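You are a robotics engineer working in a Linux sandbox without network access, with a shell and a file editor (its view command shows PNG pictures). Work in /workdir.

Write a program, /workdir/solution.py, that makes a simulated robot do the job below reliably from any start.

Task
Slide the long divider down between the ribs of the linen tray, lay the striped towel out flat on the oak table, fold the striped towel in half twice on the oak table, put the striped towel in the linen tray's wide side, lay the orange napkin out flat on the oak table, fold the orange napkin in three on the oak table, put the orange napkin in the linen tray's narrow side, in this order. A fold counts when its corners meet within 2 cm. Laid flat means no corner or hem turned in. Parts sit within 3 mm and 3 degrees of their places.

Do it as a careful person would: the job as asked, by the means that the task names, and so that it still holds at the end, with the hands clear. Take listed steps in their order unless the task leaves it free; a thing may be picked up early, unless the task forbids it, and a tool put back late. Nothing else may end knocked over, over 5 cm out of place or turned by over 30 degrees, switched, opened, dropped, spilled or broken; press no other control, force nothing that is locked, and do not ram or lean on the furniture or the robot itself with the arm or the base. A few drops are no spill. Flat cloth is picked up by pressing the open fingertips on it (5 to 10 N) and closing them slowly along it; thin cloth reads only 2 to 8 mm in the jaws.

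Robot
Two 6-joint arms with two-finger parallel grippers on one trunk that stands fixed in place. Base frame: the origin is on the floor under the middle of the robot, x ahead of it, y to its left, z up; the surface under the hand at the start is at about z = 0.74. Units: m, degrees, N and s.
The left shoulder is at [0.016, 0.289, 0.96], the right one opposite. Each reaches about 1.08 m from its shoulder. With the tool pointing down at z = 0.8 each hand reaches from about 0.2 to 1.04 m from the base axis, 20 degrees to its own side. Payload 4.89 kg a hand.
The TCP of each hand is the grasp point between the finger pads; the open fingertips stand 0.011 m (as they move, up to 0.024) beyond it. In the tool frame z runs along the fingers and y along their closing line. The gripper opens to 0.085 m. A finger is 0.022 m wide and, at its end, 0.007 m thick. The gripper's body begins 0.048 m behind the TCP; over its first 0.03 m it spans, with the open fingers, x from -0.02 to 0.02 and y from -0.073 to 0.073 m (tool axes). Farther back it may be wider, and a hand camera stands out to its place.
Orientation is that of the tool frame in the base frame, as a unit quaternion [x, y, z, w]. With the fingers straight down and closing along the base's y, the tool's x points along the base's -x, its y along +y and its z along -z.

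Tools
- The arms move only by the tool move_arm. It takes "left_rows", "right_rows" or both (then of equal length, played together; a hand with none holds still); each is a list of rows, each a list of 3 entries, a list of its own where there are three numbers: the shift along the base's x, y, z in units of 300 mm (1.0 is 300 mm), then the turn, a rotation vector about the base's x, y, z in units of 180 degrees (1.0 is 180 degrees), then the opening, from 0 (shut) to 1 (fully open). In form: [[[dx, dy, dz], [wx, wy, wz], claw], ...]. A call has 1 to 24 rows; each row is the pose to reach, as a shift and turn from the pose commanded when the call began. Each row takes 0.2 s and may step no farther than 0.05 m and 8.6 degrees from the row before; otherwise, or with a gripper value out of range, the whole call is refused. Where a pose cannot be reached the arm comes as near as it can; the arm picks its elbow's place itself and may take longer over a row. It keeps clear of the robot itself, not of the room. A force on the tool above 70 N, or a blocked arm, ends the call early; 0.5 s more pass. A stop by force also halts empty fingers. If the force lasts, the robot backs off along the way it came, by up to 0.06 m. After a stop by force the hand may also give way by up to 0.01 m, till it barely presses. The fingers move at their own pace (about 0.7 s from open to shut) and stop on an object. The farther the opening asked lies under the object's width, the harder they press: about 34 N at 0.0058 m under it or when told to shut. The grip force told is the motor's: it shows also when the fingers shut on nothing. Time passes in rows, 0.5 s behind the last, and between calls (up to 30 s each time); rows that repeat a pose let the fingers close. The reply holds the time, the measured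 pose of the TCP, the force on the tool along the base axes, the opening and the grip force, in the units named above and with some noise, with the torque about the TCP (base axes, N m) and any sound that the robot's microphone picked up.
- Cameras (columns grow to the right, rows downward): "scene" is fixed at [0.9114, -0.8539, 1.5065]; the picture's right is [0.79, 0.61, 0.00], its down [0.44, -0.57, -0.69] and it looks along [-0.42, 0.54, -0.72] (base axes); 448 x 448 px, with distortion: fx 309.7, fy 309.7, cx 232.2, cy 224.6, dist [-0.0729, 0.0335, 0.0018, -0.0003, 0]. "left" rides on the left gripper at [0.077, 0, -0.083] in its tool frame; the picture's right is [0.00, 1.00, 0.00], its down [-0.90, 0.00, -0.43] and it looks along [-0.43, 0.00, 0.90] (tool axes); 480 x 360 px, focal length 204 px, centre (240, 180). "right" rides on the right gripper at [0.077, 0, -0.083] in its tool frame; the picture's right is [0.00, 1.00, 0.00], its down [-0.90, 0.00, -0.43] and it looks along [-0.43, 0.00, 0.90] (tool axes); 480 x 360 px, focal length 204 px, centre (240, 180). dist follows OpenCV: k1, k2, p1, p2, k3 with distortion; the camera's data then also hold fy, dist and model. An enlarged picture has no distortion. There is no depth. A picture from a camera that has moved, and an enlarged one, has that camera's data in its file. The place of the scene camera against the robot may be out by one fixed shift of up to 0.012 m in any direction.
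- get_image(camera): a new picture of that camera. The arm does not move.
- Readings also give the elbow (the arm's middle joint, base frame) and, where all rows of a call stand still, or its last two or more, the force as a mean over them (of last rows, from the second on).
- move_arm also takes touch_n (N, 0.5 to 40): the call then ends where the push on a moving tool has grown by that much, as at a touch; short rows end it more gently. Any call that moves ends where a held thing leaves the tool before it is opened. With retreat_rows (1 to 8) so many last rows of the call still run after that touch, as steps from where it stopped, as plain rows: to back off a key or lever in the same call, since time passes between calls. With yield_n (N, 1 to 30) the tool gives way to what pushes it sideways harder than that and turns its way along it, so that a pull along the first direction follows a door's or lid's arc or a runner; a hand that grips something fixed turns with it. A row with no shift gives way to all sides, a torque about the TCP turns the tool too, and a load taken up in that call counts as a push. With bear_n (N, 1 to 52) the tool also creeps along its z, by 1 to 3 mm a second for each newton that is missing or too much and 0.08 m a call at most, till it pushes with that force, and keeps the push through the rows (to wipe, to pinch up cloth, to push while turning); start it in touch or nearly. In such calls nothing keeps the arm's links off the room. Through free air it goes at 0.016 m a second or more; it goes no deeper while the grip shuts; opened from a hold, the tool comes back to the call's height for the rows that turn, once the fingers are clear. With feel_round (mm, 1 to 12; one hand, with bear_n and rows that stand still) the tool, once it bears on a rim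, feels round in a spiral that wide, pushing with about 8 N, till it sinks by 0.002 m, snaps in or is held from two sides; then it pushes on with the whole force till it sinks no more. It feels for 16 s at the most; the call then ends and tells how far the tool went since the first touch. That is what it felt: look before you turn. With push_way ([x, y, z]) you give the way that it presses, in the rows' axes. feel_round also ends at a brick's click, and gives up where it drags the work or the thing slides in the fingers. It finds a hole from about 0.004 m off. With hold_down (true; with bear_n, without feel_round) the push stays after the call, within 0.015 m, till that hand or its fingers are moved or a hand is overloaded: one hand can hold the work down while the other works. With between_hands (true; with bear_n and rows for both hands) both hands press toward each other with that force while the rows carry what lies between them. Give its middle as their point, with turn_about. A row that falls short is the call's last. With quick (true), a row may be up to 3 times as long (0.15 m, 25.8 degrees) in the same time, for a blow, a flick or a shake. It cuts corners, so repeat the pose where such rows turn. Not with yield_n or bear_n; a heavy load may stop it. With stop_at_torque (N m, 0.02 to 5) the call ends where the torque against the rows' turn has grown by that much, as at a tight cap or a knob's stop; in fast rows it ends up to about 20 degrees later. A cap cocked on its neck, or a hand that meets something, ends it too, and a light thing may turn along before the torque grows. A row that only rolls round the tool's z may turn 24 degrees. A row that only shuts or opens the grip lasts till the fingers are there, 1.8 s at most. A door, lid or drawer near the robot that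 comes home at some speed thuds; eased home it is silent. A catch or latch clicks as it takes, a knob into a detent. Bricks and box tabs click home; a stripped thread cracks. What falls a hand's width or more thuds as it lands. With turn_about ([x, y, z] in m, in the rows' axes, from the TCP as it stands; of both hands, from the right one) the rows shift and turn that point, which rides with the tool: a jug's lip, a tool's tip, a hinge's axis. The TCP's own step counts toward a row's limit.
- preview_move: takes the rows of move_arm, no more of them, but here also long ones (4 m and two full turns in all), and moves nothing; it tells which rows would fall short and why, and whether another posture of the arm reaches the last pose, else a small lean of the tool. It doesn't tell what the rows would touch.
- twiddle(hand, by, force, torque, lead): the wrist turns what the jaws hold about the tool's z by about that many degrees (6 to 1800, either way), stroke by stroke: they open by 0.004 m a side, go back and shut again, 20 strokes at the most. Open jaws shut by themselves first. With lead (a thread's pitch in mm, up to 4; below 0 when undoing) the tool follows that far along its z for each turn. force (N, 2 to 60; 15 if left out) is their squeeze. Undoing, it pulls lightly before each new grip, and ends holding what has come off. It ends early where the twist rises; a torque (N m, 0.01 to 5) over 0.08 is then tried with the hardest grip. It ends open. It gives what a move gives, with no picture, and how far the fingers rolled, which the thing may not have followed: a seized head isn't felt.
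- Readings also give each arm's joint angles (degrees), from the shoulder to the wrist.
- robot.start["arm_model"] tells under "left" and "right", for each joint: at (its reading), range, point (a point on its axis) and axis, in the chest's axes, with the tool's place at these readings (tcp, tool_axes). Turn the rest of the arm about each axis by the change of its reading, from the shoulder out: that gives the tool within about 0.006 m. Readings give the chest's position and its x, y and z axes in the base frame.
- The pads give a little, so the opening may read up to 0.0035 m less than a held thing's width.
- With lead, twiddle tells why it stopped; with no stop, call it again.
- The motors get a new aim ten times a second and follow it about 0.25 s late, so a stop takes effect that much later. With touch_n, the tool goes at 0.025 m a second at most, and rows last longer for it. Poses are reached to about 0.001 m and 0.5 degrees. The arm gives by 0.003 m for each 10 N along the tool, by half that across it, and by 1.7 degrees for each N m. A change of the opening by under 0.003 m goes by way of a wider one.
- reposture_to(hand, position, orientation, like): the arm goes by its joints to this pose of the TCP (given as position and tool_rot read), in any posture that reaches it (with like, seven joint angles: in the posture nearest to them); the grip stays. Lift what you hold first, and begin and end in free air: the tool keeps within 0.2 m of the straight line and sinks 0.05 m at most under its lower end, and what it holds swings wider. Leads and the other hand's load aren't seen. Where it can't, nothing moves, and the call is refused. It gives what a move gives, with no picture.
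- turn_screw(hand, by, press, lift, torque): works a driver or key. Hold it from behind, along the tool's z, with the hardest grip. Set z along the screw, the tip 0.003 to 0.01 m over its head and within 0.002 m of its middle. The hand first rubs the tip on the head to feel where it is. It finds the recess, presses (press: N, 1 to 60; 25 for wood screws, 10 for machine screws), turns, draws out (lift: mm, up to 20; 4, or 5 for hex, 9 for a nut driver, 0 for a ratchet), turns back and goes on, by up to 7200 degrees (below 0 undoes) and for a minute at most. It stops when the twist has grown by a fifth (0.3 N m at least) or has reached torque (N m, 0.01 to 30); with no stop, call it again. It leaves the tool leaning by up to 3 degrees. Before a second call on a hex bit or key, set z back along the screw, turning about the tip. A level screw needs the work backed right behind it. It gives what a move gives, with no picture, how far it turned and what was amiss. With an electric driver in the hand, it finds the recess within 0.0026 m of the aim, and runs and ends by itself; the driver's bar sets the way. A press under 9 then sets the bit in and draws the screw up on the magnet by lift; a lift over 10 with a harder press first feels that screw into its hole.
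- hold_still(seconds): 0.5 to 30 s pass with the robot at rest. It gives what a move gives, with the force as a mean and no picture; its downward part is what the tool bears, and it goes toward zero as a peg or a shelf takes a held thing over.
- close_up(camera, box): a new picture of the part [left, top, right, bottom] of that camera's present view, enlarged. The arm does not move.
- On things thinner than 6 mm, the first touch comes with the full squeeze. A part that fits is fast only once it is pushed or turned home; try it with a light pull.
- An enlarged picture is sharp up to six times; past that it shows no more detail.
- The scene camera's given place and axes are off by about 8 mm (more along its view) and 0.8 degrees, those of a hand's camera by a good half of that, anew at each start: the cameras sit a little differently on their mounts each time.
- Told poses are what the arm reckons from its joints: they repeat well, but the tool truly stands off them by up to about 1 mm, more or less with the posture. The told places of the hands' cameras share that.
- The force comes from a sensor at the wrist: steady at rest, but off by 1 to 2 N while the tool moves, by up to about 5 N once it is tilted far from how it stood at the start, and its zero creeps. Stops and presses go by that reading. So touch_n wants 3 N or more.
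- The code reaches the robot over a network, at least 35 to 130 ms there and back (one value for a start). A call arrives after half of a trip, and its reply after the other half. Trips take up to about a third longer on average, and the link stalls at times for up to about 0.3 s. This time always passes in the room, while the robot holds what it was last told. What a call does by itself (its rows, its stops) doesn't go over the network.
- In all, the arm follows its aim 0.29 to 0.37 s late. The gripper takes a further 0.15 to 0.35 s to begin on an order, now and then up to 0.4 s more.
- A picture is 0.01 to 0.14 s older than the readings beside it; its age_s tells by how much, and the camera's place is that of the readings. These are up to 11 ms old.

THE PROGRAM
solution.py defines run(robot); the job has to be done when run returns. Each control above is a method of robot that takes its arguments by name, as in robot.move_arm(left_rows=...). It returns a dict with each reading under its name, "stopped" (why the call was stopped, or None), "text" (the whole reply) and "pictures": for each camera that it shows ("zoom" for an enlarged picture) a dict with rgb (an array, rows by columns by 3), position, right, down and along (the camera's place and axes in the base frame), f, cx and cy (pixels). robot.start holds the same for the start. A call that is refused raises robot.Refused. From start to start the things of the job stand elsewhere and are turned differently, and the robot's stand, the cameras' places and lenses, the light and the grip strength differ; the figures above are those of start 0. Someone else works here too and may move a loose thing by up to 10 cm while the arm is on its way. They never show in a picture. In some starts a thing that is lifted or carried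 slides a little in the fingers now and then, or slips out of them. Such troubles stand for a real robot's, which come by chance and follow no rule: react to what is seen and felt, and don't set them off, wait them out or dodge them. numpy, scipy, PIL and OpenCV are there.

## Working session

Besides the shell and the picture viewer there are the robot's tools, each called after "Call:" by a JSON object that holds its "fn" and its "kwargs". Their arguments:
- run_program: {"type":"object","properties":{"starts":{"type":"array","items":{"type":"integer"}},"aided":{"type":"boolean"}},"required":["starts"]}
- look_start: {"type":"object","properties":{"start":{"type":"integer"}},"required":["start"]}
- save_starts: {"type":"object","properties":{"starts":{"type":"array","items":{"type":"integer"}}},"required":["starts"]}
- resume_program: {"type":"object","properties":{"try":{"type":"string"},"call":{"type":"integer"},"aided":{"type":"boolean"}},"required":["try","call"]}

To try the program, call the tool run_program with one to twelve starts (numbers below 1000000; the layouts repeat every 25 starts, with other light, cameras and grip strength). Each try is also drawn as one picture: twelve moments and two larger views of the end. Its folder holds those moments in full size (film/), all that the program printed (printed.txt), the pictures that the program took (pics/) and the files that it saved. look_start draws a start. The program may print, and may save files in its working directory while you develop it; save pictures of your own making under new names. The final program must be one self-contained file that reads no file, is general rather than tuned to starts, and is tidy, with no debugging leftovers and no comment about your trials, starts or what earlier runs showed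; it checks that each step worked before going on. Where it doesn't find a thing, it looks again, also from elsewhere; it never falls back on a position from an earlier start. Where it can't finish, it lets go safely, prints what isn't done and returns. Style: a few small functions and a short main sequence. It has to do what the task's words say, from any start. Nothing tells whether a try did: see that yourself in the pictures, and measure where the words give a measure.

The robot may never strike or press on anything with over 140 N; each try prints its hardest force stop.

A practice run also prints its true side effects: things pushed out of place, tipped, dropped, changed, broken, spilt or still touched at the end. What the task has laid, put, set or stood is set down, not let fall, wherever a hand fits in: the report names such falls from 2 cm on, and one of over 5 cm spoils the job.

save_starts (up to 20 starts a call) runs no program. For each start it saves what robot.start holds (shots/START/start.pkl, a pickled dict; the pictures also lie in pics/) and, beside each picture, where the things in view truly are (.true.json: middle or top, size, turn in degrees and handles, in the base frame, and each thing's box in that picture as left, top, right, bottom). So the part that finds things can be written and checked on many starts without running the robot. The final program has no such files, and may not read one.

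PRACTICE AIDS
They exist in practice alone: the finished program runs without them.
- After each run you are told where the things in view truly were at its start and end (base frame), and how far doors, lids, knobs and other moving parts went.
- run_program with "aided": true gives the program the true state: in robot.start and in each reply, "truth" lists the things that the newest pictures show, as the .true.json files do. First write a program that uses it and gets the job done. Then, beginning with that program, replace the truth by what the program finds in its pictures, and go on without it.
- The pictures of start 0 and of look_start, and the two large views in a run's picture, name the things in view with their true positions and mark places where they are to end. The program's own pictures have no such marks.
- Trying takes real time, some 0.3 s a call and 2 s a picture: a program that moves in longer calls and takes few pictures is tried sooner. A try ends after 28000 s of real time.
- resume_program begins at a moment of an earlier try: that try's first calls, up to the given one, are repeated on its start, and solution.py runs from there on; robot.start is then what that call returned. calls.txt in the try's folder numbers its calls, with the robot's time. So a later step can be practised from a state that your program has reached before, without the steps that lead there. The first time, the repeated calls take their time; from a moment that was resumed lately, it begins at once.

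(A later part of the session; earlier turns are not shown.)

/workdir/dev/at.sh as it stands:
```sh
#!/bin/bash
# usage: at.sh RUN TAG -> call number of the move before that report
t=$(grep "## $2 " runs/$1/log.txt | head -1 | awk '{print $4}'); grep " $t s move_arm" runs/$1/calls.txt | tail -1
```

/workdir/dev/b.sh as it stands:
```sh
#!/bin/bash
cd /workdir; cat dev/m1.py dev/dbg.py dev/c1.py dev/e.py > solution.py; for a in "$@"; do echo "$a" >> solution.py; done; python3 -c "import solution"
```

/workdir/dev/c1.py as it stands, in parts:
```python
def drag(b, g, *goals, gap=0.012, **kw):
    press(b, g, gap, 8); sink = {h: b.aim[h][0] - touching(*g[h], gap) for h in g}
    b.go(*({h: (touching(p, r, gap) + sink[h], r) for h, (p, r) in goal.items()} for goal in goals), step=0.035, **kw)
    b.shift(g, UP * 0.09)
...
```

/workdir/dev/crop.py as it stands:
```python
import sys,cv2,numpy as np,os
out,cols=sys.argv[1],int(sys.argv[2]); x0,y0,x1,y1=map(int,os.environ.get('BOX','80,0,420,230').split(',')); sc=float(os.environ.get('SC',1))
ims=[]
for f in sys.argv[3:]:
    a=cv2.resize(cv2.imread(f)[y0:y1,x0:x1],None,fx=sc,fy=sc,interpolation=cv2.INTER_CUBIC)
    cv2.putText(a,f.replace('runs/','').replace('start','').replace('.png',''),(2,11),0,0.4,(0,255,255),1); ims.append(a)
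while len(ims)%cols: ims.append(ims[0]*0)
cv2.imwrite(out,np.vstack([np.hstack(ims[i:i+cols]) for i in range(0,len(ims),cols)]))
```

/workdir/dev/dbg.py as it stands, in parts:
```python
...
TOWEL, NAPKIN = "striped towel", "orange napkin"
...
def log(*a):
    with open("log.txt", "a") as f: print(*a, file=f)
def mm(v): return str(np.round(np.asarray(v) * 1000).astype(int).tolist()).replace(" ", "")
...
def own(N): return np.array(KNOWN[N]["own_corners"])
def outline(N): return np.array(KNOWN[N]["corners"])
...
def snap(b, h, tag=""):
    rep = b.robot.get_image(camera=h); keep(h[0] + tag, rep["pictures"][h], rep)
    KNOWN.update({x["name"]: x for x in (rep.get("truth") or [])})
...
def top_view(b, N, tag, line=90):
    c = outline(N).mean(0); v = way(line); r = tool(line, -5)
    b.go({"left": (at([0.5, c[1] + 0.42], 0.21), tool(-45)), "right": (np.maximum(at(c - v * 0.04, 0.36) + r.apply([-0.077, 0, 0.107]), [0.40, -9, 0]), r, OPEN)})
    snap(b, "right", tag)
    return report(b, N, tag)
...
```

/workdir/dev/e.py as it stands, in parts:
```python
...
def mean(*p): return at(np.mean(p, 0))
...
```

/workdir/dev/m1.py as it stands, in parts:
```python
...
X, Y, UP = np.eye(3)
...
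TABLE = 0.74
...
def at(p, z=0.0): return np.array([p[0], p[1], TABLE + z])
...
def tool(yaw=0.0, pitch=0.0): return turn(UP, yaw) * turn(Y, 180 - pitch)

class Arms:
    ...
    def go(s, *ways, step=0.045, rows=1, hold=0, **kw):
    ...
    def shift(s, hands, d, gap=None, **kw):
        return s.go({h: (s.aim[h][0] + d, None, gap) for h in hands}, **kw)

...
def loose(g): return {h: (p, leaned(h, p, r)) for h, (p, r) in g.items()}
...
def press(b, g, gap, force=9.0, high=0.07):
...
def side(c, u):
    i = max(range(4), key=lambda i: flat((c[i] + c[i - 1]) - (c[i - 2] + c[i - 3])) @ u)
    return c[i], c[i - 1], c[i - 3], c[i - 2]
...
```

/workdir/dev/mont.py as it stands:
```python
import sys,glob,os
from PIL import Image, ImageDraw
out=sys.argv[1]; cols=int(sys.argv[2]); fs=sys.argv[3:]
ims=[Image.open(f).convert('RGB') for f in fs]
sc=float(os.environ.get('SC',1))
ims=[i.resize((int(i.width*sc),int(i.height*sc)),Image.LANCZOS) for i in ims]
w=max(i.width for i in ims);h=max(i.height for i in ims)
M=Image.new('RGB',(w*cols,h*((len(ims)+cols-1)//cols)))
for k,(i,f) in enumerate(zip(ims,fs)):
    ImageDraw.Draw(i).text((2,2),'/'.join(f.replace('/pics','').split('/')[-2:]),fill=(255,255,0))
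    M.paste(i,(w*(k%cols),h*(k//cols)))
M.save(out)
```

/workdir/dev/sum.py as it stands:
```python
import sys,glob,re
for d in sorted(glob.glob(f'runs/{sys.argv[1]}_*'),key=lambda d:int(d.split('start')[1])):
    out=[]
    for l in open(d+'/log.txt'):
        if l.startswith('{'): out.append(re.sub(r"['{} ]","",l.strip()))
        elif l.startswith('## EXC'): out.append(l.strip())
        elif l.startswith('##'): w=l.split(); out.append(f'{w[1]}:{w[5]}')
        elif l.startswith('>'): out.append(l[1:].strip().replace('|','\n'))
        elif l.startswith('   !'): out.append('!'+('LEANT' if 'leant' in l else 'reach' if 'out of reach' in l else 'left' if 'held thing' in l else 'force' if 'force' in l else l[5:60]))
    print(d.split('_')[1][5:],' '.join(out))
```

Call:
{"fn": "run_program", "kwargs": {"starts": [0,1,2,3,4,5,9,11], "aided": true}}

```text
start 0: the program ran to its end; ended at 454 s after 254 calls; force stops 0; side effects: none; picture: runs/039_start0/film.png
truly, at the start (base frame, m): linen tray middle [0.591, 0.185, 0.762], turned -92.0 degrees; long divider middle [0.626, 0.418, 0.777], turned 0.0 degrees; striped towel middle [0.74, -0.418, 0.745], its own corners [[0.664, -0.275, 0.741], [0.654, -0.558, 0.741], [0.855, -0.56, 0.741], [0.835, -0.274, 0.741]], 48% lying open; oak table top [0.58, 0.02, 0.74], turned -90.0 degrees; linen tray's wide side top [0.593, 0.256, 0.745], turned -92.0 degrees; orange napkin middle [0.71, -0.145, 0.748], its own corners [[0.571, -0.144, 0.742], [0.812, -0.228, 0.741], [0.861, -0.111, 0.741], [0.604, -0.048, 0.741]], 45% lying open; linen tray's narrow side top [0.589, 0.084, 0.745], turned -92.0 degrees; divider stand middle [0.626, 0.418, 0.755], turned 0.0 degrees
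truly, at the end (base frame, m): linen tray middle [0.591, 0.185, 0.762], turned -92.0 degrees; long divider middle [0.626, 0.418, 0.777], turned 0.0 degrees; striped towel middle [0.613, 0.271, 0.753], its own corners [[0.508, 0.212, 0.746], [0.516, 0.202, 0.767], [0.509, 0.236, 0.761], [0.516, 0.217, 0.791]], 26% lying open; oak table top [0.58, 0.02, 0.74], turned -90.0 degrees; linen tray's wide side top [0.593, 0.256, 0.745], turned -92.0 degrees; orange napkin middle [0.608, 0.067, 0.754], its own corners [[0.462, 0.042, 0.762], [0.726, 0.015, 0.746], [0.736, 0.105, 0.757], [0.471, 0.112, 0.746]], 36% lying open; linen tray's narrow side top [0.589, 0.084, 0.745], turned -92.0 degrees; divider stand middle [0.626, 0.418, 0.755], turned 0.0 degrees

start 1: the program ran to its end; ended at 161 s after 100 calls; force stops 0; side effects: none; picture: runs/039_start1/film.png
truly, at the start (base frame, m): linen tray middle [0.653, 0.242, 0.762], turned -90.0 degrees; long divider middle [0.711, 0.519, 0.777], turned 11.0 degrees; striped towel middle [0.779, -0.384, 0.745], its own corners [[0.71, -0.237, 0.741], [0.686, -0.52, 0.741], [0.887, -0.532, 0.741], [0.881, -0.245, 0.741]], 48% lying open; oak table top [0.63, 0.07, 0.74], turned -90.0 degrees; linen tray's wide side top [0.653, 0.313, 0.745], turned -90.0 degrees; orange napkin middle [0.841, -0.095, 0.744], its own corners [[0.729, -0.174, 0.741], [0.974, -0.082, 0.741], [0.927, 0.037, 0.741], [0.696, -0.088, 0.741]], 53% lying open; linen tray's narrow side top [0.653, 0.141, 0.745], turned -90.0 degrees; divider stand middle [0.711, 0.519, 0.755], turned 11.0 degrees
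truly, at the end (base frame, m): linen tray middle [0.653, 0.242, 0.762], turned -90.0 degrees; long divider middle [0.711, 0.519, 0.777], turned 11.0 degrees; striped towel middle [0.507, -0.149, 0.741], its own corners [[0.348, 0.005, 0.741], [0.352, -0.29, 0.741], [0.724, -0.292, 0.741], [0.718, -0.003, 0.741]], 93% lying open; oak table top [0.63, 0.07, 0.74], turned -90.0 degrees; linen tray's wide side top [0.653, 0.313, 0.745], turned -90.0 degrees; orange napkin middle [0.865, -0.093, 0.745], its own corners [[0.74, -0.142, 0.741], [0.987, -0.085, 0.741], [0.956, 0.035, 0.741], [0.743, -0.048, 0.741]], 51% lying open; linen tray's narrow side top [0.653, 0.141, 0.745], turned -90.0 degrees; divider stand middle [0.711, 0.519, 0.755], turned 11.0 degrees

start 2: the program ran to its end; ended at 175 s after 109 calls; force stops 0; side effects: none; picture: runs/039_start2/film.png
truly, at the start (base frame, m): linen tray middle [0.662, 0.382, 0.762], turned -88.0 degrees; long divider middle [0.684, 0.641, 0.777], turned 2.0 degrees; striped towel middle [0.83, -0.22, 0.745], its own corners [[0.747, -0.079, 0.741], [0.749, -0.364, 0.741], [0.952, -0.356, 0.741], [0.918, -0.072, 0.741]], 48% lying open; oak table top [0.63, 0.22, 0.74], turned -90.0 degrees; linen tray's wide side top [0.66, 0.453, 0.745], turned -88.0 degrees; orange napkin middle [0.849, 0.046, 0.744], its own corners [[0.712, 0.045, 0.741], [0.965, -0.018, 0.741], [0.994, 0.108, 0.741], [0.734, 0.134, 0.741]], 52% lying open; linen tray's narrow side top [0.665, 0.281, 0.745], turned -88.0 degrees; divider stand middle [0.684, 0.641, 0.755], turned 2.0 degrees
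truly, at the end (base frame, m): linen tray middle [0.662, 0.382, 0.762], turned -88.0 degrees; long divider middle [0.684, 0.641, 0.777], turned 2.0 degrees; striped towel middle [0.506, 0.002, 0.741], its own corners [[0.347, 0.154, 0.741], [0.353, -0.143, 0.741], [0.726, -0.135, 0.741], [0.717, 0.15, 0.741]], 93% lying open; oak table top [0.63, 0.22, 0.74], turned -90.0 degrees; linen tray's wide side top [0.66, 0.453, 0.745], turned -88.0 degrees; orange napkin middle [0.872, 0.037, 0.744], its own corners [[0.737, 0.019, 0.741], [0.994, -0.011, 0.741], [1.007, 0.119, 0.741], [0.745, 0.109, 0.741]], 54% lying open; linen tray's narrow side top [0.665, 0.281, 0.745], turned -88.0 degrees; divider stand middle [0.684, 0.641, 0.755], turned 2.0 degrees

start 3: the program ran to its end; ended at 169 s after 94 calls; force stops 0; side effects: none; picture: runs/039_start3/film.png
truly, at the start (base frame, m): linen tray middle [0.657, 0.279, 0.762], turned -91.0 degrees; long divider middle [0.694, 0.562, 0.777], turned 5.0 degrees; striped towel middle [0.84, -0.324, 0.745], its own corners [[0.772, -0.177, 0.741], [0.748, -0.461, 0.741], [0.951, -0.47, 0.741], [0.941, -0.185, 0.741]], 49% lying open; oak table top [0.63, 0.12, 0.74], turned -90.0 degrees; linen tray's wide side top [0.658, 0.35, 0.745], turned -91.0 degrees; orange napkin middle [0.801, -0.022, 0.744], its own corners [[0.676, -0.074, 0.741], [0.933, -0.03, 0.741], [0.906, 0.095, 0.741], [0.658, 0.006, 0.741]], 52% lying open; linen tray's narrow side top [0.655, 0.178, 0.745], turned -91.0 degrees; divider stand middle [0.694, 0.562, 0.755], turned 5.0 degrees
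truly, at the end (base frame, m): linen tray middle [0.657, 0.279, 0.762], turned -91.0 degrees; long divider middle [0.694, 0.562, 0.777], turned 5.0 degrees; striped towel middle [0.505, -0.099, 0.741], its own corners [[0.345, 0.055, 0.741], [0.349, -0.241, 0.741], [0.723, -0.241, 0.741], [0.716, 0.047, 0.741]], 92% lying open; oak table top [0.63, 0.12, 0.74], turned -90.0 degrees; linen tray's wide side top [0.658, 0.35, 0.745], turned -91.0 degrees; orange napkin middle [0.86, -0.038, 0.745], its own corners [[0.738, -0.081, 0.741], [0.983, -0.033, 0.741], [0.927, 0.095, 0.741], [0.743, 0.007, 0.741]], 50% lying open; linen tray's narrow side top [0.655, 0.178, 0.745], turned -91.0 degrees; divider stand middle [0.694, 0.562, 0.755], turned 5.0 degrees

start 4: the program ran to its end; ended at 214 s after 112 calls; force stops 0; side effects: none; picture: runs/039_start4/film.png
truly, at the start (base frame, m): linen tray middle [0.746, 0.24, 0.762], turned -91.0 degrees; long divider middle [0.795, 0.512, 0.777], turned 10.0 degrees; striped towel middle [0.93, -0.379, 0.745], its own corners [[0.862, -0.232, 0.741], [0.837, -0.514, 0.741], [1.039, -0.526, 0.741], [1.032, -0.241, 0.741]], 48% lying open; oak table top [0.73, 0.07, 0.74], turned -90.0 degrees; linen tray's wide side top [0.747, 0.311, 0.745], turned -91.0 degrees; orange napkin middle [0.899, -0.093, 0.744], its own corners [[0.763, -0.097, 0.741], [1.018, -0.153, 0.741], [1.043, -0.027, 0.741], [0.78, -0.009, 0.741]], 52% lying open; linen tray's narrow side top [0.745, 0.139, 0.745], turned -91.0 degrees
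truly, at the end (base frame, m): linen tray middle [0.746, 0.24, 0.762], turned -91.0 degrees; long divider middle [0.795, 0.512, 0.777], turned 10.0 degrees; striped towel middle [0.525, -0.21, 0.752], its own corners [[0.596, -0.078, 0.742], [0.356, -0.248, 0.741], [0.487, -0.114, 0.741], [0.524, -0.201, 0.775]], 35% lying open; oak table top [0.73, 0.07, 0.74], turned -90.0 degrees; linen tray's wide side top [0.747, 0.311, 0.745], turned -91.0 degrees; orange napkin middle [0.969, -0.11, 0.744], its own corners [[0.838, -0.133, 0.741], [1.095, -0.15, 0.741], [1.095, -0.01, 0.741], [0.833, -0.06, 0.741]], 53% lying open; linen tray's narrow side top [0.745, 0.139, 0.745], turned -91.0 degrees

start 5: the program ran to its end; ended at 177 s after 98 calls; force stops 0; side effects: none; picture: runs/039_start5/film.png
truly, at the start (base frame, m): linen tray middle [0.619, 0.294, 0.762], turned -88.0 degrees; long divider middle [0.621, 0.555, 0.777], turned 7.0 degrees; striped towel middle [0.739, -0.323, 0.745], its own corners [[0.673, -0.175, 0.741], [0.64, -0.459, 0.741], [0.848, -0.472, 0.741], [0.842, -0.186, 0.741]], 49% lying open; oak table top [0.58, 0.12, 0.74], turned -90.0 degrees; linen tray's wide side top [0.617, 0.365, 0.745], turned -88.0 degrees; orange napkin middle [0.796, -0.032, 0.744], its own corners [[0.66, -0.022, 0.741], [0.907, -0.104, 0.741], [0.946, 0.018, 0.741], [0.688, 0.065, 0.741]], 52% lying open; linen tray's narrow side top [0.623, 0.193, 0.745], turned -88.0 degrees; divider stand middle [0.621, 0.555, 0.755], turned 7.0 degrees
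truly, at the end (base frame, m): linen tray middle [0.619, 0.294, 0.762], turned -88.0 degrees; long divider middle [0.621, 0.555, 0.777], turned 7.0 degrees; striped towel middle [0.464, -0.083, 0.744], its own corners [[0.244, 0.041, 0.741], [0.24, -0.207, 0.741], [0.684, -0.205, 0.741], [0.669, -0.068, 0.741]], 77% lying open; oak table top [0.58, 0.12, 0.74], turned -90.0 degrees; linen tray's wide side top [0.617, 0.365, 0.745], turned -88.0 degrees; orange napkin middle [0.822, -0.059, 0.744], its own corners [[0.689, -0.082, 0.741], [0.947, -0.101, 0.741], [0.953, 0.03, 0.741], [0.693, 0.006, 0.741]], 53% lying open; linen tray's narrow side top [0.623, 0.193, 0.745], turned -88.0 degrees; divider stand middle [0.621, 0.555, 0.755], turned 7.0 degrees

start 9: the program ran to its end; ended at 413 s after 216 calls; force stops 0; side effects: none; picture: runs/039_start9/film.png
truly, at the start (base frame, m): linen tray middle [0.712, 0.38, 0.762], turned -92.0 degrees; long divider middle [0.732, 0.618, 0.777], turned 0.0 degrees; striped towel middle [0.886, -0.227, 0.745], its own corners [[0.815, -0.082, 0.741], [0.799, -0.368, 0.741], [1.001, -0.37, 0.741], [0.983, -0.084, 0.741]], 49% lying open; oak table top [0.68, 0.22, 0.74], turned -90.0 degrees; linen tray's wide side top [0.715, 0.451, 0.745], turned -92.0 degrees; orange napkin middle [0.83, 0.066, 0.747], its own corners [[0.714, -0.011, 0.742], [0.962, 0.057, 0.741], [0.935, 0.179, 0.741], [0.689, 0.085, 0.741]], 46% lying open; linen tray's narrow side top [0.708, 0.279, 0.745], turned -92.0 degrees
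truly, at the end (base frame, m): linen tray middle [0.712, 0.38, 0.762], turned -92.0 degrees; long divider middle [0.732, 0.618, 0.777], turned 0.0 degrees; striped towel middle [0.74, 0.531, 0.771], its own corners [[0.631, 0.628, 0.769], [0.631, 0.634, 0.782], [0.641, 0.389, 0.746], [0.663, 0.385, 0.749]], 37% lying open; oak table top [0.68, 0.22, 0.74], turned -90.0 degrees; linen tray's wide side top [0.715, 0.451, 0.745], turned -92.0 degrees; orange napkin middle [0.716, 0.279, 0.752], its own corners [[0.579, 0.233, 0.761], [0.846, 0.256, 0.746], [0.841, 0.325, 0.746], [0.58, 0.307, 0.746]], 33% lying open; linen tray's narrow side top [0.708, 0.279, 0.745], turned -92.0 degrees; teal t-shirt middle [0.489, -0.559, 0.773], its own corners (two of the hem, then the upper outer ends) [[0.534, -0.553, 0.743], [0.493, -0.547, 0.741], [0.442, -0.487, 0.741], [0.508, -0.661, 0.741]], the middle of its top edge [0.435, -0.573, 0.747], 21% lying open; divider stand middle [0.732, 0.618, 0.755], turned 0.0 degrees

start 11: the program ran to its end; ended at 170 s after 98 calls; force stops 0; side effects: none; picture: runs/039_start11/film.png
truly, at the start (base frame, m): linen tray middle [0.593, 0.337, 0.762], turned -91.0 degrees; long divider middle [0.626, 0.596, 0.777], turned 2.0 degrees; striped towel middle [0.777, -0.282, 0.745], its own corners [[0.708, -0.136, 0.741], [0.687, -0.421, 0.741], [0.89, -0.427, 0.741], [0.875, -0.141, 0.741]], 48% lying open; oak table top [0.58, 0.17, 0.74], turned -90.0 degrees; linen tray's wide side top [0.594, 0.408, 0.745], turned -91.0 degrees; orange napkin middle [0.724, -0.026, 0.744], its own corners [[0.587, -0.043, 0.741], [0.846, -0.077, 0.741], [0.861, 0.052, 0.741], [0.599, 0.048, 0.741]], 52% lying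 open; linen tray's narrow side top [0.59, 0.236, 0.745], turned -91.0 degrees
truly, at the end (base frame, m): linen tray middle [0.593, 0.337, 0.762], turned -91.0 degrees; long divider middle [0.626, 0.596, 0.777], turned 2.0 degrees; striped towel middle [0.445, -0.047, 0.741], its own corners [[0.334, 0.105, 0.741], [0.314, -0.19, 0.741], [0.653, -0.191, 0.741], [0.651, 0.099, 0.741]], 88% lying open; oak table top [0.58, 0.17, 0.74], turned -90.0 degrees; linen tray's wide side top [0.594, 0.408, 0.745], turned -91.0 degrees; orange napkin middle [0.822, -0.013, 0.744], its own corners [[0.688, -0.034, 0.741], [0.943, -0.062, 0.741], [0.954, 0.074, 0.741], [0.694, 0.056, 0.741]], 54% lying open; linen tray's narrow side top [0.59, 0.236, 0.745], turned -91.0 degrees; divider stand middle [0.626, 0.596, 0.755], turned 2.0 degrees
```

```bash
cd /workdir; python3 dev/sum.py 039
```

```text
0 k:0,apex:0.075,to:0.052,car:0.062,roll:55 !left towed:0.46 T159[-2,4,4,4,4,3] !left s:0.69 !left c:0.72 !left p:0.91 T366[1,0,0,0,5,7] !left s:0.91 !left c:1.0 flat:1.0 l2.3/34 r2.3/33 fold1:0.51 E1[-48,-8,-1,-9] B r2.3/34 fold2:0.26 E2[-2,30,-4,42,-6,-9] !left !left Eo[42,0,50,11][156,199,151,214] B l4.1/33 tray:0.26 E3[-8,-5,-8,10,-1,-24] 
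 !left ntowed:0.51 !left np:0.93 T220[0,0,0,0,0,0] !left s:0.92 !left c:0.85 p:0.99 flat:0.99 l2.0/33 r1.7/33 apex:0.43 end[140,-21,0] down:0.37 !reach !reach z:0.37 Ez[0,0,0,5][258,112,268,82] !left Eo[0,0,0,6][82,252,112,270] B l2.3/33 tray:0.36 E3[0,0,0,0][72,266,91,265]
1 k:1,apex:0.09,to:0.052,car:0.062,roll:48 towed:0.46 T159[-2,3,3,3,3,3] s:0.69 c:0.74 !left p:0.92 T363[-1,0,0,0,5,8] !left s:0.91 !left c:0.92 T363[-1,-1,0,-1,3,6] !left s:0.92 !left c:0.93
2 k:2,apex:0.075,to:0.058,car:0.062,roll:48 !left towed:0.46 !left T161[0,5,4,4,4,4] !left s:0.69 !left c:0.73 !left p:0.92 T364[1,1,0,0,6,7] !left s:0.91 !left c:0.92 T362[0,0,0,2,4,7] !left s:0.91 !left c:0.93
3 k:3,apex:0.09,to:0.058,car:0.062,roll:55 towed:0.47 T162[0,4,4,4,4,4] !left s:0.69 !left c:0.74 p:0.92 T363[1,1,1,1,3,8] s:0.92 !left c:0.93 T363[0,0,0,1,4,9] !left s:0.92 c:0.92
4 k:4,apex:0.075,to:0.052,car:0.07,roll:48 !left towed:0.46 T160[-1,4,4,4,3,3] !reach s:0.79 c:0.54 p:0.75 T269[0,2,2,2,2,4] !reach !reach s:0.98 !left c:0.98 flat:0.98 l0.0/18 r2.0/35 !left !reach fold1:0.47 E1[-282,-79,-13,26] B r4.8/6 fold2:0.35 E2[-106,96,-117,270,-13,114]
5 k:8,apex:0.075,to:0.052,car:0.062,roll:48 !left towed:0.47 T160[-1,4,4,4,4,4] !left s:0.7 !left !left c:0.69 p:0.88 T345[0,1,5,6,13,18] s:0.66 !left c:0.73 T386[1,1,1,1,1,1] !left s:0.73 !left c:0.77
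9 k:10,apex:0.075,to:0.058,car:0.062,roll:48 towed:0.47 T160[0,3,3,3,3,3] s:0.69 !left !left c:0.85 !left p:1.0 flat:1.0 l2.4/44 r2.4/45 fold1:0.53 E1[-3,-6,0,-7] B r2.4/44 fold2:0.27 E2[-9,-1,-6,4,5,-7] !left Eo[8,14,0,14][142,221,137,213] B l2.4/44 tray:0.37 E3[-32,243,0,-6,-10,239] 
 !left ntowed:0.42 np:0.81 T217[-2,-1,-2,-2,-2,-2] !left s:0.83 c:0.74 p:0.99 flat:0.99 l1.9/45 r1.7/44 apex:0.42 end[139,-15,0] down:0.34 z:0.34 Ez[0,16,0,0][274,87,273,75] !left Eo[0,17,0,0][75,273,88,273] B l2.4/45 tray:0.33 E3[0,0,0,7][258,81,268,69]
11 k:11,apex:0.09,to:0.058,car:0.062,roll:48 !left towed:0.45 T160[0,4,4,4,4,3] !left s:0.78 c:0.78 !left p:0.88 T340[0,4,8,10,9,7] !left s:0.86 c:0.87 T341[0,4,6,11,9,7] !left s:0.86 !left c:0.88
```

```bash
cd /workdir; SC=0.7 BOX=60,0,420,240 python3 dev/crop.py /tmp/c.png 6 runs/039_start1/s0[0-5]*.png runs/039_start5/s0[0-5]*.png runs/039_start9/s0[4-9]*.png runs/039_start9/s1[0-3]*.png runs/039_start9/s1[89]*.png runs/039_start9/s2[0-9]*.png runs/039_start0/s*tray.png && echo ok
```

```text
ok
```

View /tmp/c.png

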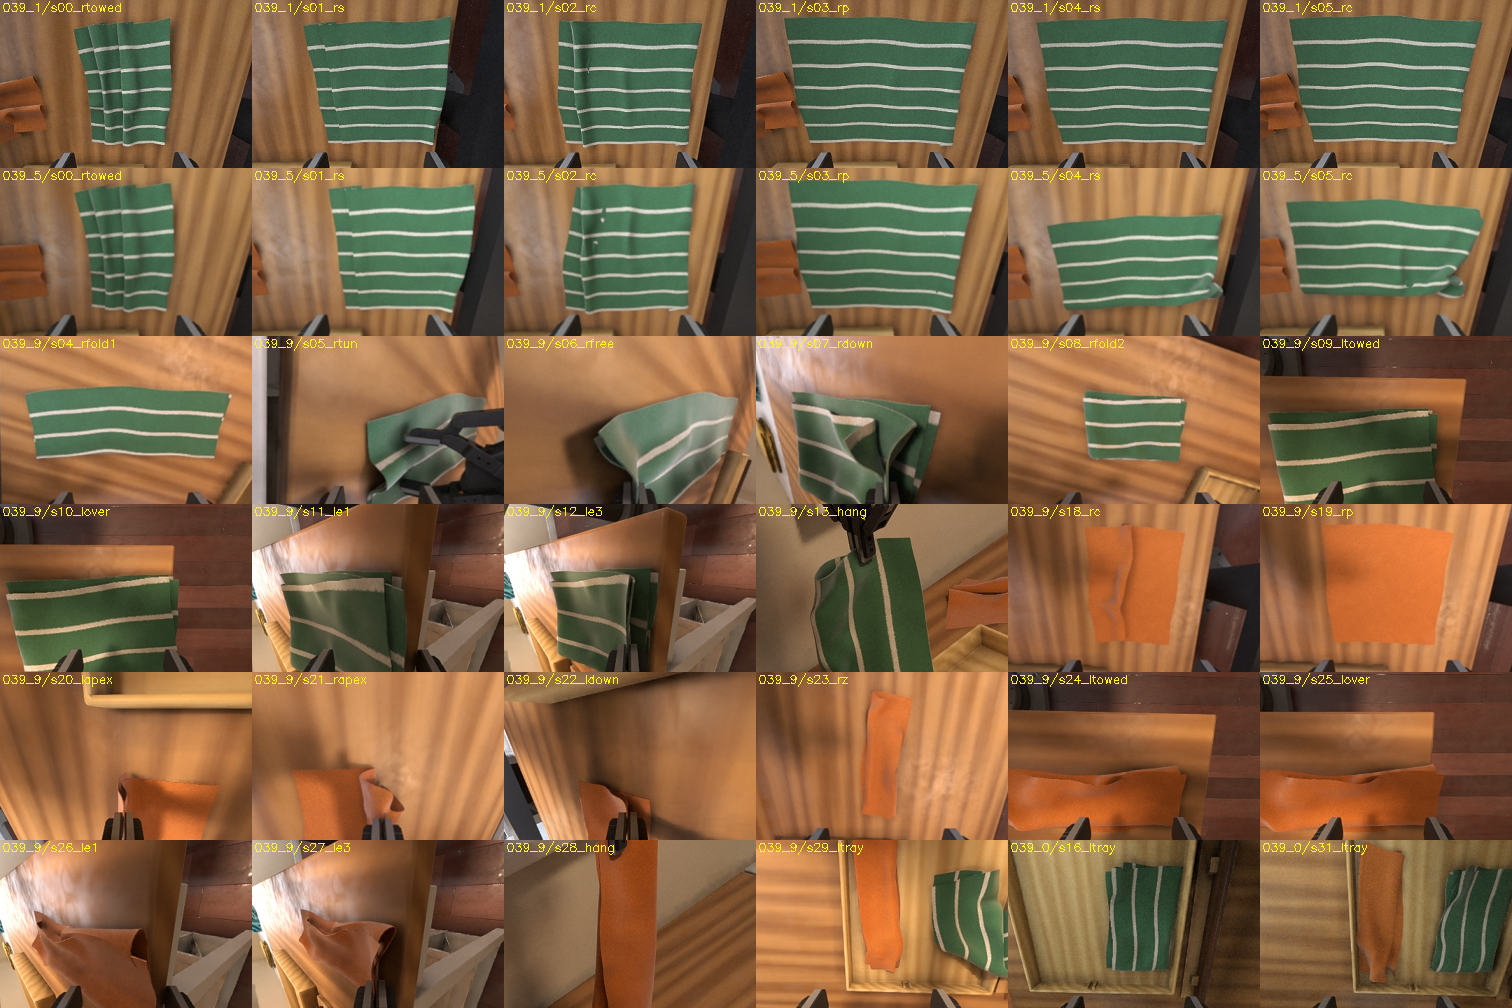

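```bash
cd /workdir && cp dev/e.py dev/e39.py && bash dev/at.sh 039_start2 p && cat >> dev/e.py <<'E'
def run(robot):
    b = Arms(robot); N = TOWEL; edge = 0.24; y = 0.005; top_view(b, N, "s")
    def G(x): return loose({"left": (at([x, y]), tool(0, -4))})
    def st(tag):
        snap(b, "left", tag); c = own(N)[:2]; log("> %s" % tag + mm((c[:, [0, 2]] - [edge, TABLE]).ravel()))
    b.go({"right": (at([0.6, y - 0.3], 0.25), tool(0))})
    p, q, P, Q = side(outline(N), -X); drag(b, G(mean(p, q)[0] + 0.03), G(edge + 0.035), gap=0.08)
    g = G(edge + 0.125); press(b, g, 0.08, 8); st("0")
    for k in range(8): b.shift(g, -X * 0.015, hold=2); st(str(k + 1))
    for k in range(5): b.shift(g, X * 0.03); st("b%d" % k)
    b.shift(g, UP * 0.09)
E
bash dev/b.sh
```

```text
53 85.9 s move_arm
```

Call:
{"fn": "resume_program", "kwargs": {"try": "039_start2", "call": 53, "aided": true}}

```text
start 2: the program crashed; ended at 86 s after 0 calls; force stops 0; side effects: none; picture: runs/040_start2/film.png
truly, at the start (base frame, m): linen tray middle [0.662, 0.382, 0.762], turned -88.0 degrees; long divider middle [0.684, 0.641, 0.777], turned 2.0 degrees; striped towel middle [0.83, -0.22, 0.745], its own corners [[0.747, -0.079, 0.741], [0.749, -0.364, 0.741], [0.952, -0.356, 0.741], [0.918, -0.072, 0.741]], 48% lying open; oak table top [0.63, 0.22, 0.74], turned -90.0 degrees; linen tray's wide side top [0.66, 0.453, 0.745], turned -88.0 degrees; orange napkin middle [0.849, 0.046, 0.744], its own corners [[0.712, 0.045, 0.741], [0.965, -0.018, 0.741], [0.994, 0.108, 0.741], [0.734, 0.134, 0.741]], 52% lying open; linen tray's narrow side top [0.665, 0.281, 0.745], turned -88.0 degrees; divider stand middle [0.684, 0.641, 0.755], turned 2.0 degrees
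truly, at the end (base frame, m): linen tray middle [0.662, 0.382, 0.762], turned -88.0 degrees; long divider middle [0.684, 0.641, 0.777], turned 2.0 degrees; striped towel middle [0.511, 0.008, 0.741], its own corners [[0.355, 0.166, 0.741], [0.349, -0.13, 0.741], [0.725, -0.143, 0.741], [0.725, 0.152, 0.741]], 92% lying open; oak table top [0.63, 0.22, 0.74], turned -90.0 degrees; linen tray's wide side top [0.66, 0.453, 0.745], turned -88.0 degrees; orange napkin middle [0.872, 0.037, 0.744], its own corners [[0.737, 0.019, 0.741], [0.994, -0.011, 0.741], [1.007, 0.119, 0.741], [0.745, 0.109, 0.741]], 54% lying open; linen tray's narrow side top [0.665, 0.281, 0.745], turned -88.0 degrees; divider stand middle [0.684, 0.641, 0.755], turned 2.0 degrees
Traceback (most recent call last):
  File "solution.py", line 280, in run
    b = Arms(robot); N = TOWEL; edge = 0.24; y = 0.005; top_view(b, N, "s")
                                                        ~~~~~~~~^^^^^^^^^^^
  File "solution.py", line 126, in top_view
    c = outline(N).mean(0); v = way(line); r = tool(line, -5)
        ~~~~~~~^^^
  File "solution.py", line 106, in outline
    def outline(N): return np.array(KNOWN[N]["corners"])
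                                    ~~~~~^^^
KeyError: 'striped towel'
```

```bash
cd /workdir && python3 dev/sum.py 040; SC=0.6 BOX=0,0,480,300 python3 dev/crop.py /tmp/c.png 5 runs/040_start2/s*.png
```

```text
Traceback (most recent call last):
  File "/workdir/dev/sum.py", line 4, in <module>
    for l in open(d+'/log.txt'):
             ~~~~^^^^^^^^^^^^^^
FileNotFoundError: [Errno 2] No such file or directory: 'runs/040_start2/log.txt'
[ WARN:0@0.010] global loadsave.cpp:275 findDecoder imread_('runs/040_start2/s*.png'): can't open/read file: check file path/integrity
Traceback (most recent call last):
  File "/workdir/dev/crop.py", line 5, in <module>
    a=cv2.resize(cv2.imread(f)[y0:y1,x0:x1],None,fx=sc,fy=sc,interpolation=cv2.INTER_CUBIC)
                 ~~~~~~~~~~~~~^^^^^^^^^^^^^
TypeError: 'NoneType' object is not subscriptable
```

View /tmp/c.png

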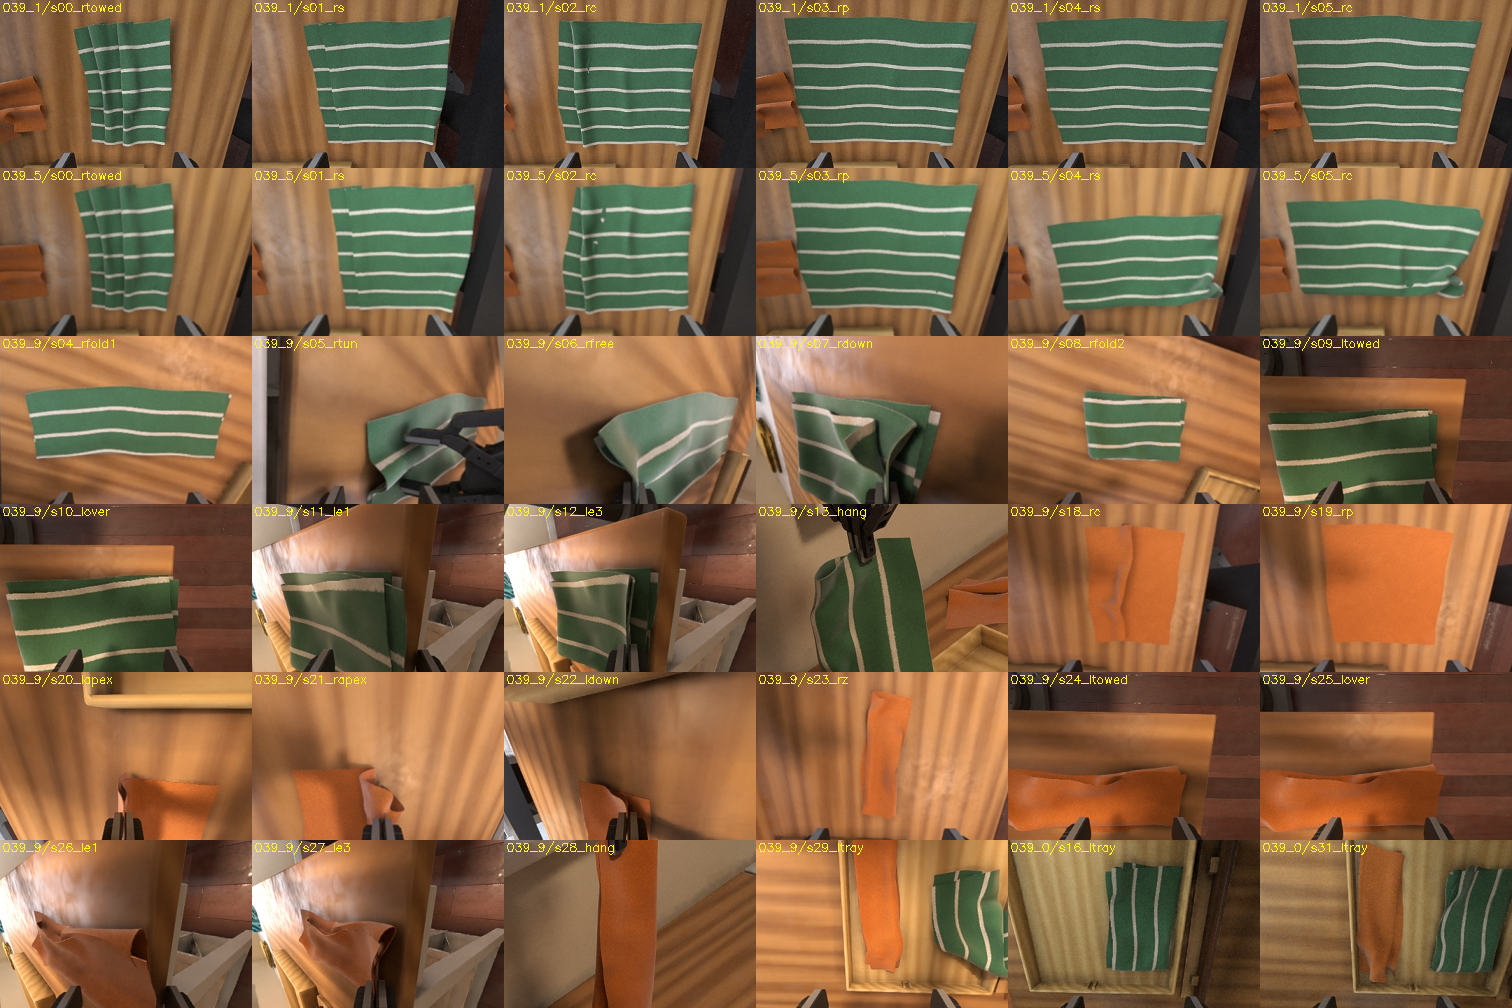

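```bash
cd /workdir && rm /tmp/c.png; sed -i 's/y = 0.005; top_view(b, N, "s")/y = 0.005; snap(b, "right", "s")/' dev/e.py && bash dev/b.sh; sed -i '2i import os\nif os.path.exists(sys.argv[1]): os.remove(sys.argv[1])' dev/crop.py; head -3 dev/mont.py
```

```text
import sys,glob,os
from PIL import Image, ImageDraw
out=sys.argv[1]; cols=int(sys.argv[2]); fs=sys.argv[3:]
```

Call:
{"fn": "resume_program", "kwargs": {"try": "039_start2", "call": 53, "aided": true}}

```text
start 2: the program ran to its end; ended at 118 s after 38 calls; force stops 0; side effects: none; picture: runs/041_start2/film.png
truly, at the start (base frame, m): linen tray middle [0.662, 0.382, 0.762], turned -88.0 degrees; long divider middle [0.684, 0.641, 0.777], turned 2.0 degrees; striped towel middle [0.83, -0.22, 0.745], its own corners [[0.747, -0.079, 0.741], [0.749, -0.364, 0.741], [0.952, -0.356, 0.741], [0.918, -0.072, 0.741]], 48% lying open; oak table top [0.63, 0.22, 0.74], turned -90.0 degrees; linen tray's wide side top [0.66, 0.453, 0.745], turned -88.0 degrees; orange napkin middle [0.849, 0.046, 0.744], its own corners [[0.712, 0.045, 0.741], [0.965, -0.018, 0.741], [0.994, 0.108, 0.741], [0.734, 0.134, 0.741]], 52% lying open; linen tray's narrow side top [0.665, 0.281, 0.745], turned -88.0 degrees; divider stand middle [0.684, 0.641, 0.755], turned 2.0 degrees
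truly, at the end (base frame, m): linen tray middle [0.662, 0.382, 0.762], turned -88.0 degrees; long divider middle [0.684, 0.641, 0.777], turned 2.0 degrees; striped towel middle [0.421, 0.01, 0.744], its own corners [[0.301, 0.165, 0.741], [0.306, -0.13, 0.741], [0.558, -0.136, 0.741], [0.55, 0.157, 0.741]], 64% lying open; oak table top [0.63, 0.22, 0.74], turned -90.0 degrees; linen tray's wide side top [0.66, 0.453, 0.745], turned -88.0 degrees; orange napkin middle [0.872, 0.037, 0.744], its own corners [[0.737, 0.019, 0.741], [0.994, -0.011, 0.741], [1.007, 0.119, 0.741], [0.745, 0.109, 0.741]], 54% lying open; linen tray's narrow side top [0.665, 0.281, 0.745], turned -88.0 degrees; folded yellow t-shirt middle [0.715, -0.555, 0.771], turned -89.0 degrees; folded yellow t-shirt middle [0.725, -0.551, 0.75], turned -91.0 degrees; teal t-shirt middle [0.439, -0.559, 0.773], its own corners (two of the hem, then the upper outer ends) [[0.484, -0.553, 0.743], [0.443, -0.547, 0.741], [0.392, -0.487, 0.741], [0.458, -0.661, 0.741]], the middle of its top edge [0.385, -0.573, 0.747], 21% lying open
```

```bash
cd /workdir && python3 dev/sum.py 041; SC=0.6 BOX=0,0,480,300 python3 dev/crop.py /tmp/c.png 5 runs/041_start2/s*.png
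```

```text
2 0[65,1,46,1] 1[64,1,46,1] 2[62,1,45,1] 3[61,1,45,1] 4[61,1,45,1] 5[56,1,42,1] 6[43,1,27,1] 7[27,1,14,2] 8[12,2,-1,5] b0[6,1,7,2] b1[5,2,11,1] b2[4,1,25,1] b3[31,1,36,1] b4[61,1,66,1]
```

View /tmp/c.png

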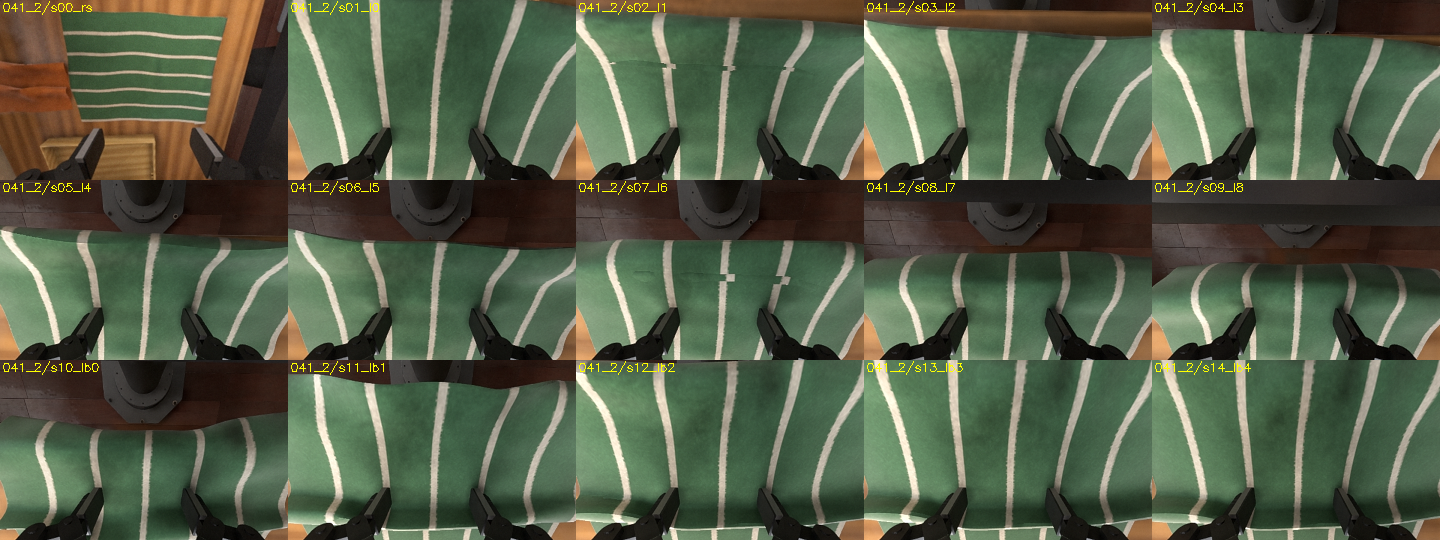

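```bash
cd /workdir && SC=0.7 BOX=60,0,420,240 python3 dev/crop.py /tmp/c.png 6 runs/039_start0/s0[5-9]*.png runs/039_start0/s10*.png runs/039_start4/s0[1-6]*.png; grep -E '## (flat|fold1)' runs/039_start0/log.txt | head -2 | cut -c1-200;  grep -E 'reach|## flat' runs/039_start4/log.txt | cut -c1-200; grep reach runs/039_start0/log.txt
```

```text
## flat t 133.8 open 1.0 top 0.756 sides [447,279,411,285] own [[217,-54,742],[264,-329,741],[675,-337,741],[664,-52,741]] outline [[217,-54],[248,-335],[675,-337],[664,-52]]
## fold1 t 168.5 open 0.51 top 0.76 sides [442,48,441,9] own [[335,-73,741],[291,-93,741],[405,-519,741],[404,-510,741]] outline [[291,-93],[405,-519],[547,-485],[432,-61]]
   ! 43.9 left hand out of reach, approached as far as the arm can: row 2 (row 2: the arm would meet the other arm; short by 0.043 m and 0.0 degrees)
   ! 101.4 left hand out of reach, approached as far as the arm can: row 2 (row 2: the arm would meet the other arm; short by 0.043 m and 0.0 degrees) | stopped in row 2 (left hand): the held thing le
   ! 102.3 left hand out of reach, approached as far as the arm can: row 1 (row 1: the arm would meet the other arm; short by 0.014 m and 0.0 degrees)
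## flat t 125.5 open 0.98 top 0.759 sides [437,276,447,293] own [[392,-5,742],[381,-281,741],[828,-293,741],[829,0,741]] outline [[392,-5],[381,-281],[828,-293],[829,0]]
   ! 151.2 left hand out of reach, approached as far as the arm can: row 5 (row 5: the arm would meet the other arm; short by 0.021 m and 0.0 degrees)
   ! 388.4 left hand out of reach, approached as far as the arm can: row 3 (row 3: joint 3 at its end (1 is at the shoulder); short by 0.012 m and 0.0 degrees)
   ! 389.3 left hand out of reach, approached as far as the arm can: row 1 (row 1: joint 3 at its end (1 is at the shoulder); short by 0.012 m and 0.0 degrees)
```

View /tmp/c.png

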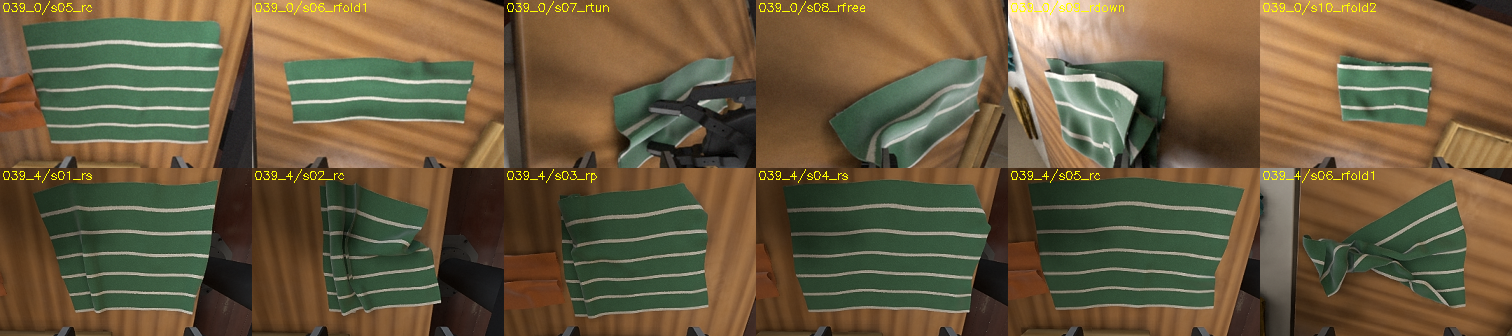

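```bash
cd /workdir && sed -n '/^def run/,$p' runs/007_start0/solution.py | cut -c1-200 | head -50; python3 -c "
import pickle,glob,cv2,numpy as np
ims=[]
for tag in ('02','04','05','06','07','08','10','11','15','18','19','21'):
    r=pickle.load(open(glob.glob(f'runs/007_start9/{tag}_*.pkl')[0],'rb'))
    p=list(r['pictures'].values())[0]; print(tag,p['rgb'].shape,np.round(p['position'],3),round(p['f'])); a=cv2.resize(p['rgb'][...,::-1],(384,288)); cv2.putText(a,tag,(2,14),0,0.5,(0,255,255)); ims.append(a)
cv2.imwrite('/tmp/b.png',np.vstack([np.hstack(ims[i:i+4]) for i in (0,4,8)]))
"
```

```text
def run(robot):
    b = Bot(robot)
    t0 = time.time()
    T = truth(robot.start)
    tr = np.array(T["linen tray"]["centre"]); tw = np.array(T["striped towel"]["centre"]); nk = np.array(T["orange napkin"]["centre"])
    b.go(left=view([0.6, 0.38, 1.25], 0, -5), right=view([0.62, -0.25, 1.22], 0, 0))
    b.pic("left", "over"); b.pic("right", "over")
    b.go(left=view([tr[0], tr[1], 1.22], 0, -10), right=view([0.66, -0.32, 1.12], 0, 0)); b.pic("left", "tray"); b.pic("right", "over")
    b.go(left=view([tr[0], tr[1], 1.22], 80, -10), right=([0.45, -0.45, 1.05], tool(0))); b.pic("left", "tray")
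    b.go(left=view([tr[0], tr[1] + 0.12, 1.18], -80, 5)); b.pic("left", "tray")
    b.go(left=view([tr[0], tr[1] + 0.05, 1.07], 0, -22)); r = b.pic("left", "tray")
    d = truth(r)["long divider"]; dv = np.array(d["centre"]); yaw = d["yaw"]
    b.go(left=view([dv[0], dv[1], 1.08], yaw, -22)); b.pic("left", "div")
    b.zoom("left", [160, 0, 320, 120], "div"); b.zoom("left", [160, 230, 320, 350], "div")
    b.go(right=view([tr[0] - 0.1, tr[1] - 0.15, 1.15], 45, 15)); b.pic("right", "tray"); b.say("v", "right")
    b.go(right=view([tr[0] - 0.05, tr[1] - 0.15, 1.12], 110, 10)); b.pic("right", "tray"); b.say("v", "right")
    b.go(right=view([tr[0] - 0.15, tr[1] - 0.22, 1.08], -10, 15)); b.pic("right", "tray"); b.say("v", "right")
    b.go(right=view([tr[0], tr[1] - 0.33, 1.0], 90, 30), left=([dv[0], dv[1], 0.86], tool(yaw), 0.6)); b.pic("right", "tray"); b.say("v", "right")
    r = b.pic("left", "hover")
    d = truth(r).get("long divider", d); print(dv, d); dv = np.array(d["centre"]); yaw = d["yaw"]
    b.go(left=([dv[0], dv[1], 0.86], tool(yaw), 0.45))
    b.go(left=([dv[0], dv[1], 0.792],), step=0.02)
    b.go(left=(None, None, 0.0)); b.say("grip", "left")
    b.pic("left", "grip")
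    b.go(left=([dv[0], dv[1], 0.845],), step=0.015); b.say("lift", "left")
    b.pic("left", "lift")
    t = truth(b.pic("right", "lift")); w = np.array(t["linen tray's wide side"]["top"]); n = np.array(t["linen tray's narrow side"]["top"])
    s = n + (w - n) * 71 / 172; yaw = t["linen tray"]["yaw"] + 90
    b.go(left=([s[0], s[1], 0.84], tool(yaw)), step=0.03); b.say("over", "left")
    b.pic("left", "above"); print(truth(b.pic("right", "above")).get("long divider"))
    b.go(left=([s[0], s[1], 0.78],), step=0.004, touch_n=8); b.say("in", "left")
    b.pic("left", "in"); print(truth(b.pic("right", "in")).get("long divider"))
    print(time.time() - t0)
02 (360, 480, 3) [0.712 0.382 1.22 ] 204
04 (360, 480, 3) [0.712 0.382 1.22 ] 204
05 (360, 480, 3) [0.711 0.502 1.18 ] 204
06 (360, 480, 3) [0.712 0.432 1.07 ] 204
07 (360, 480, 3) [0.731 0.62  1.08 ] 204
08 (360, 480, 3) [0.731 0.62  1.08 ] 613
10 (360, 480, 3) [0.596 0.194 1.149] 204
11 (360, 480, 3) [0.632 0.18  1.125] 204
15 (360, 480, 3) [0.655 0.62  0.875] 204
18 (360, 480, 3) [0.633 0.354 0.923] 204
19 (360, 480, 3) [0.682 0.009 1.006] 204
21 (360, 480, 3) [0.682 0.009 1.006] 204
```

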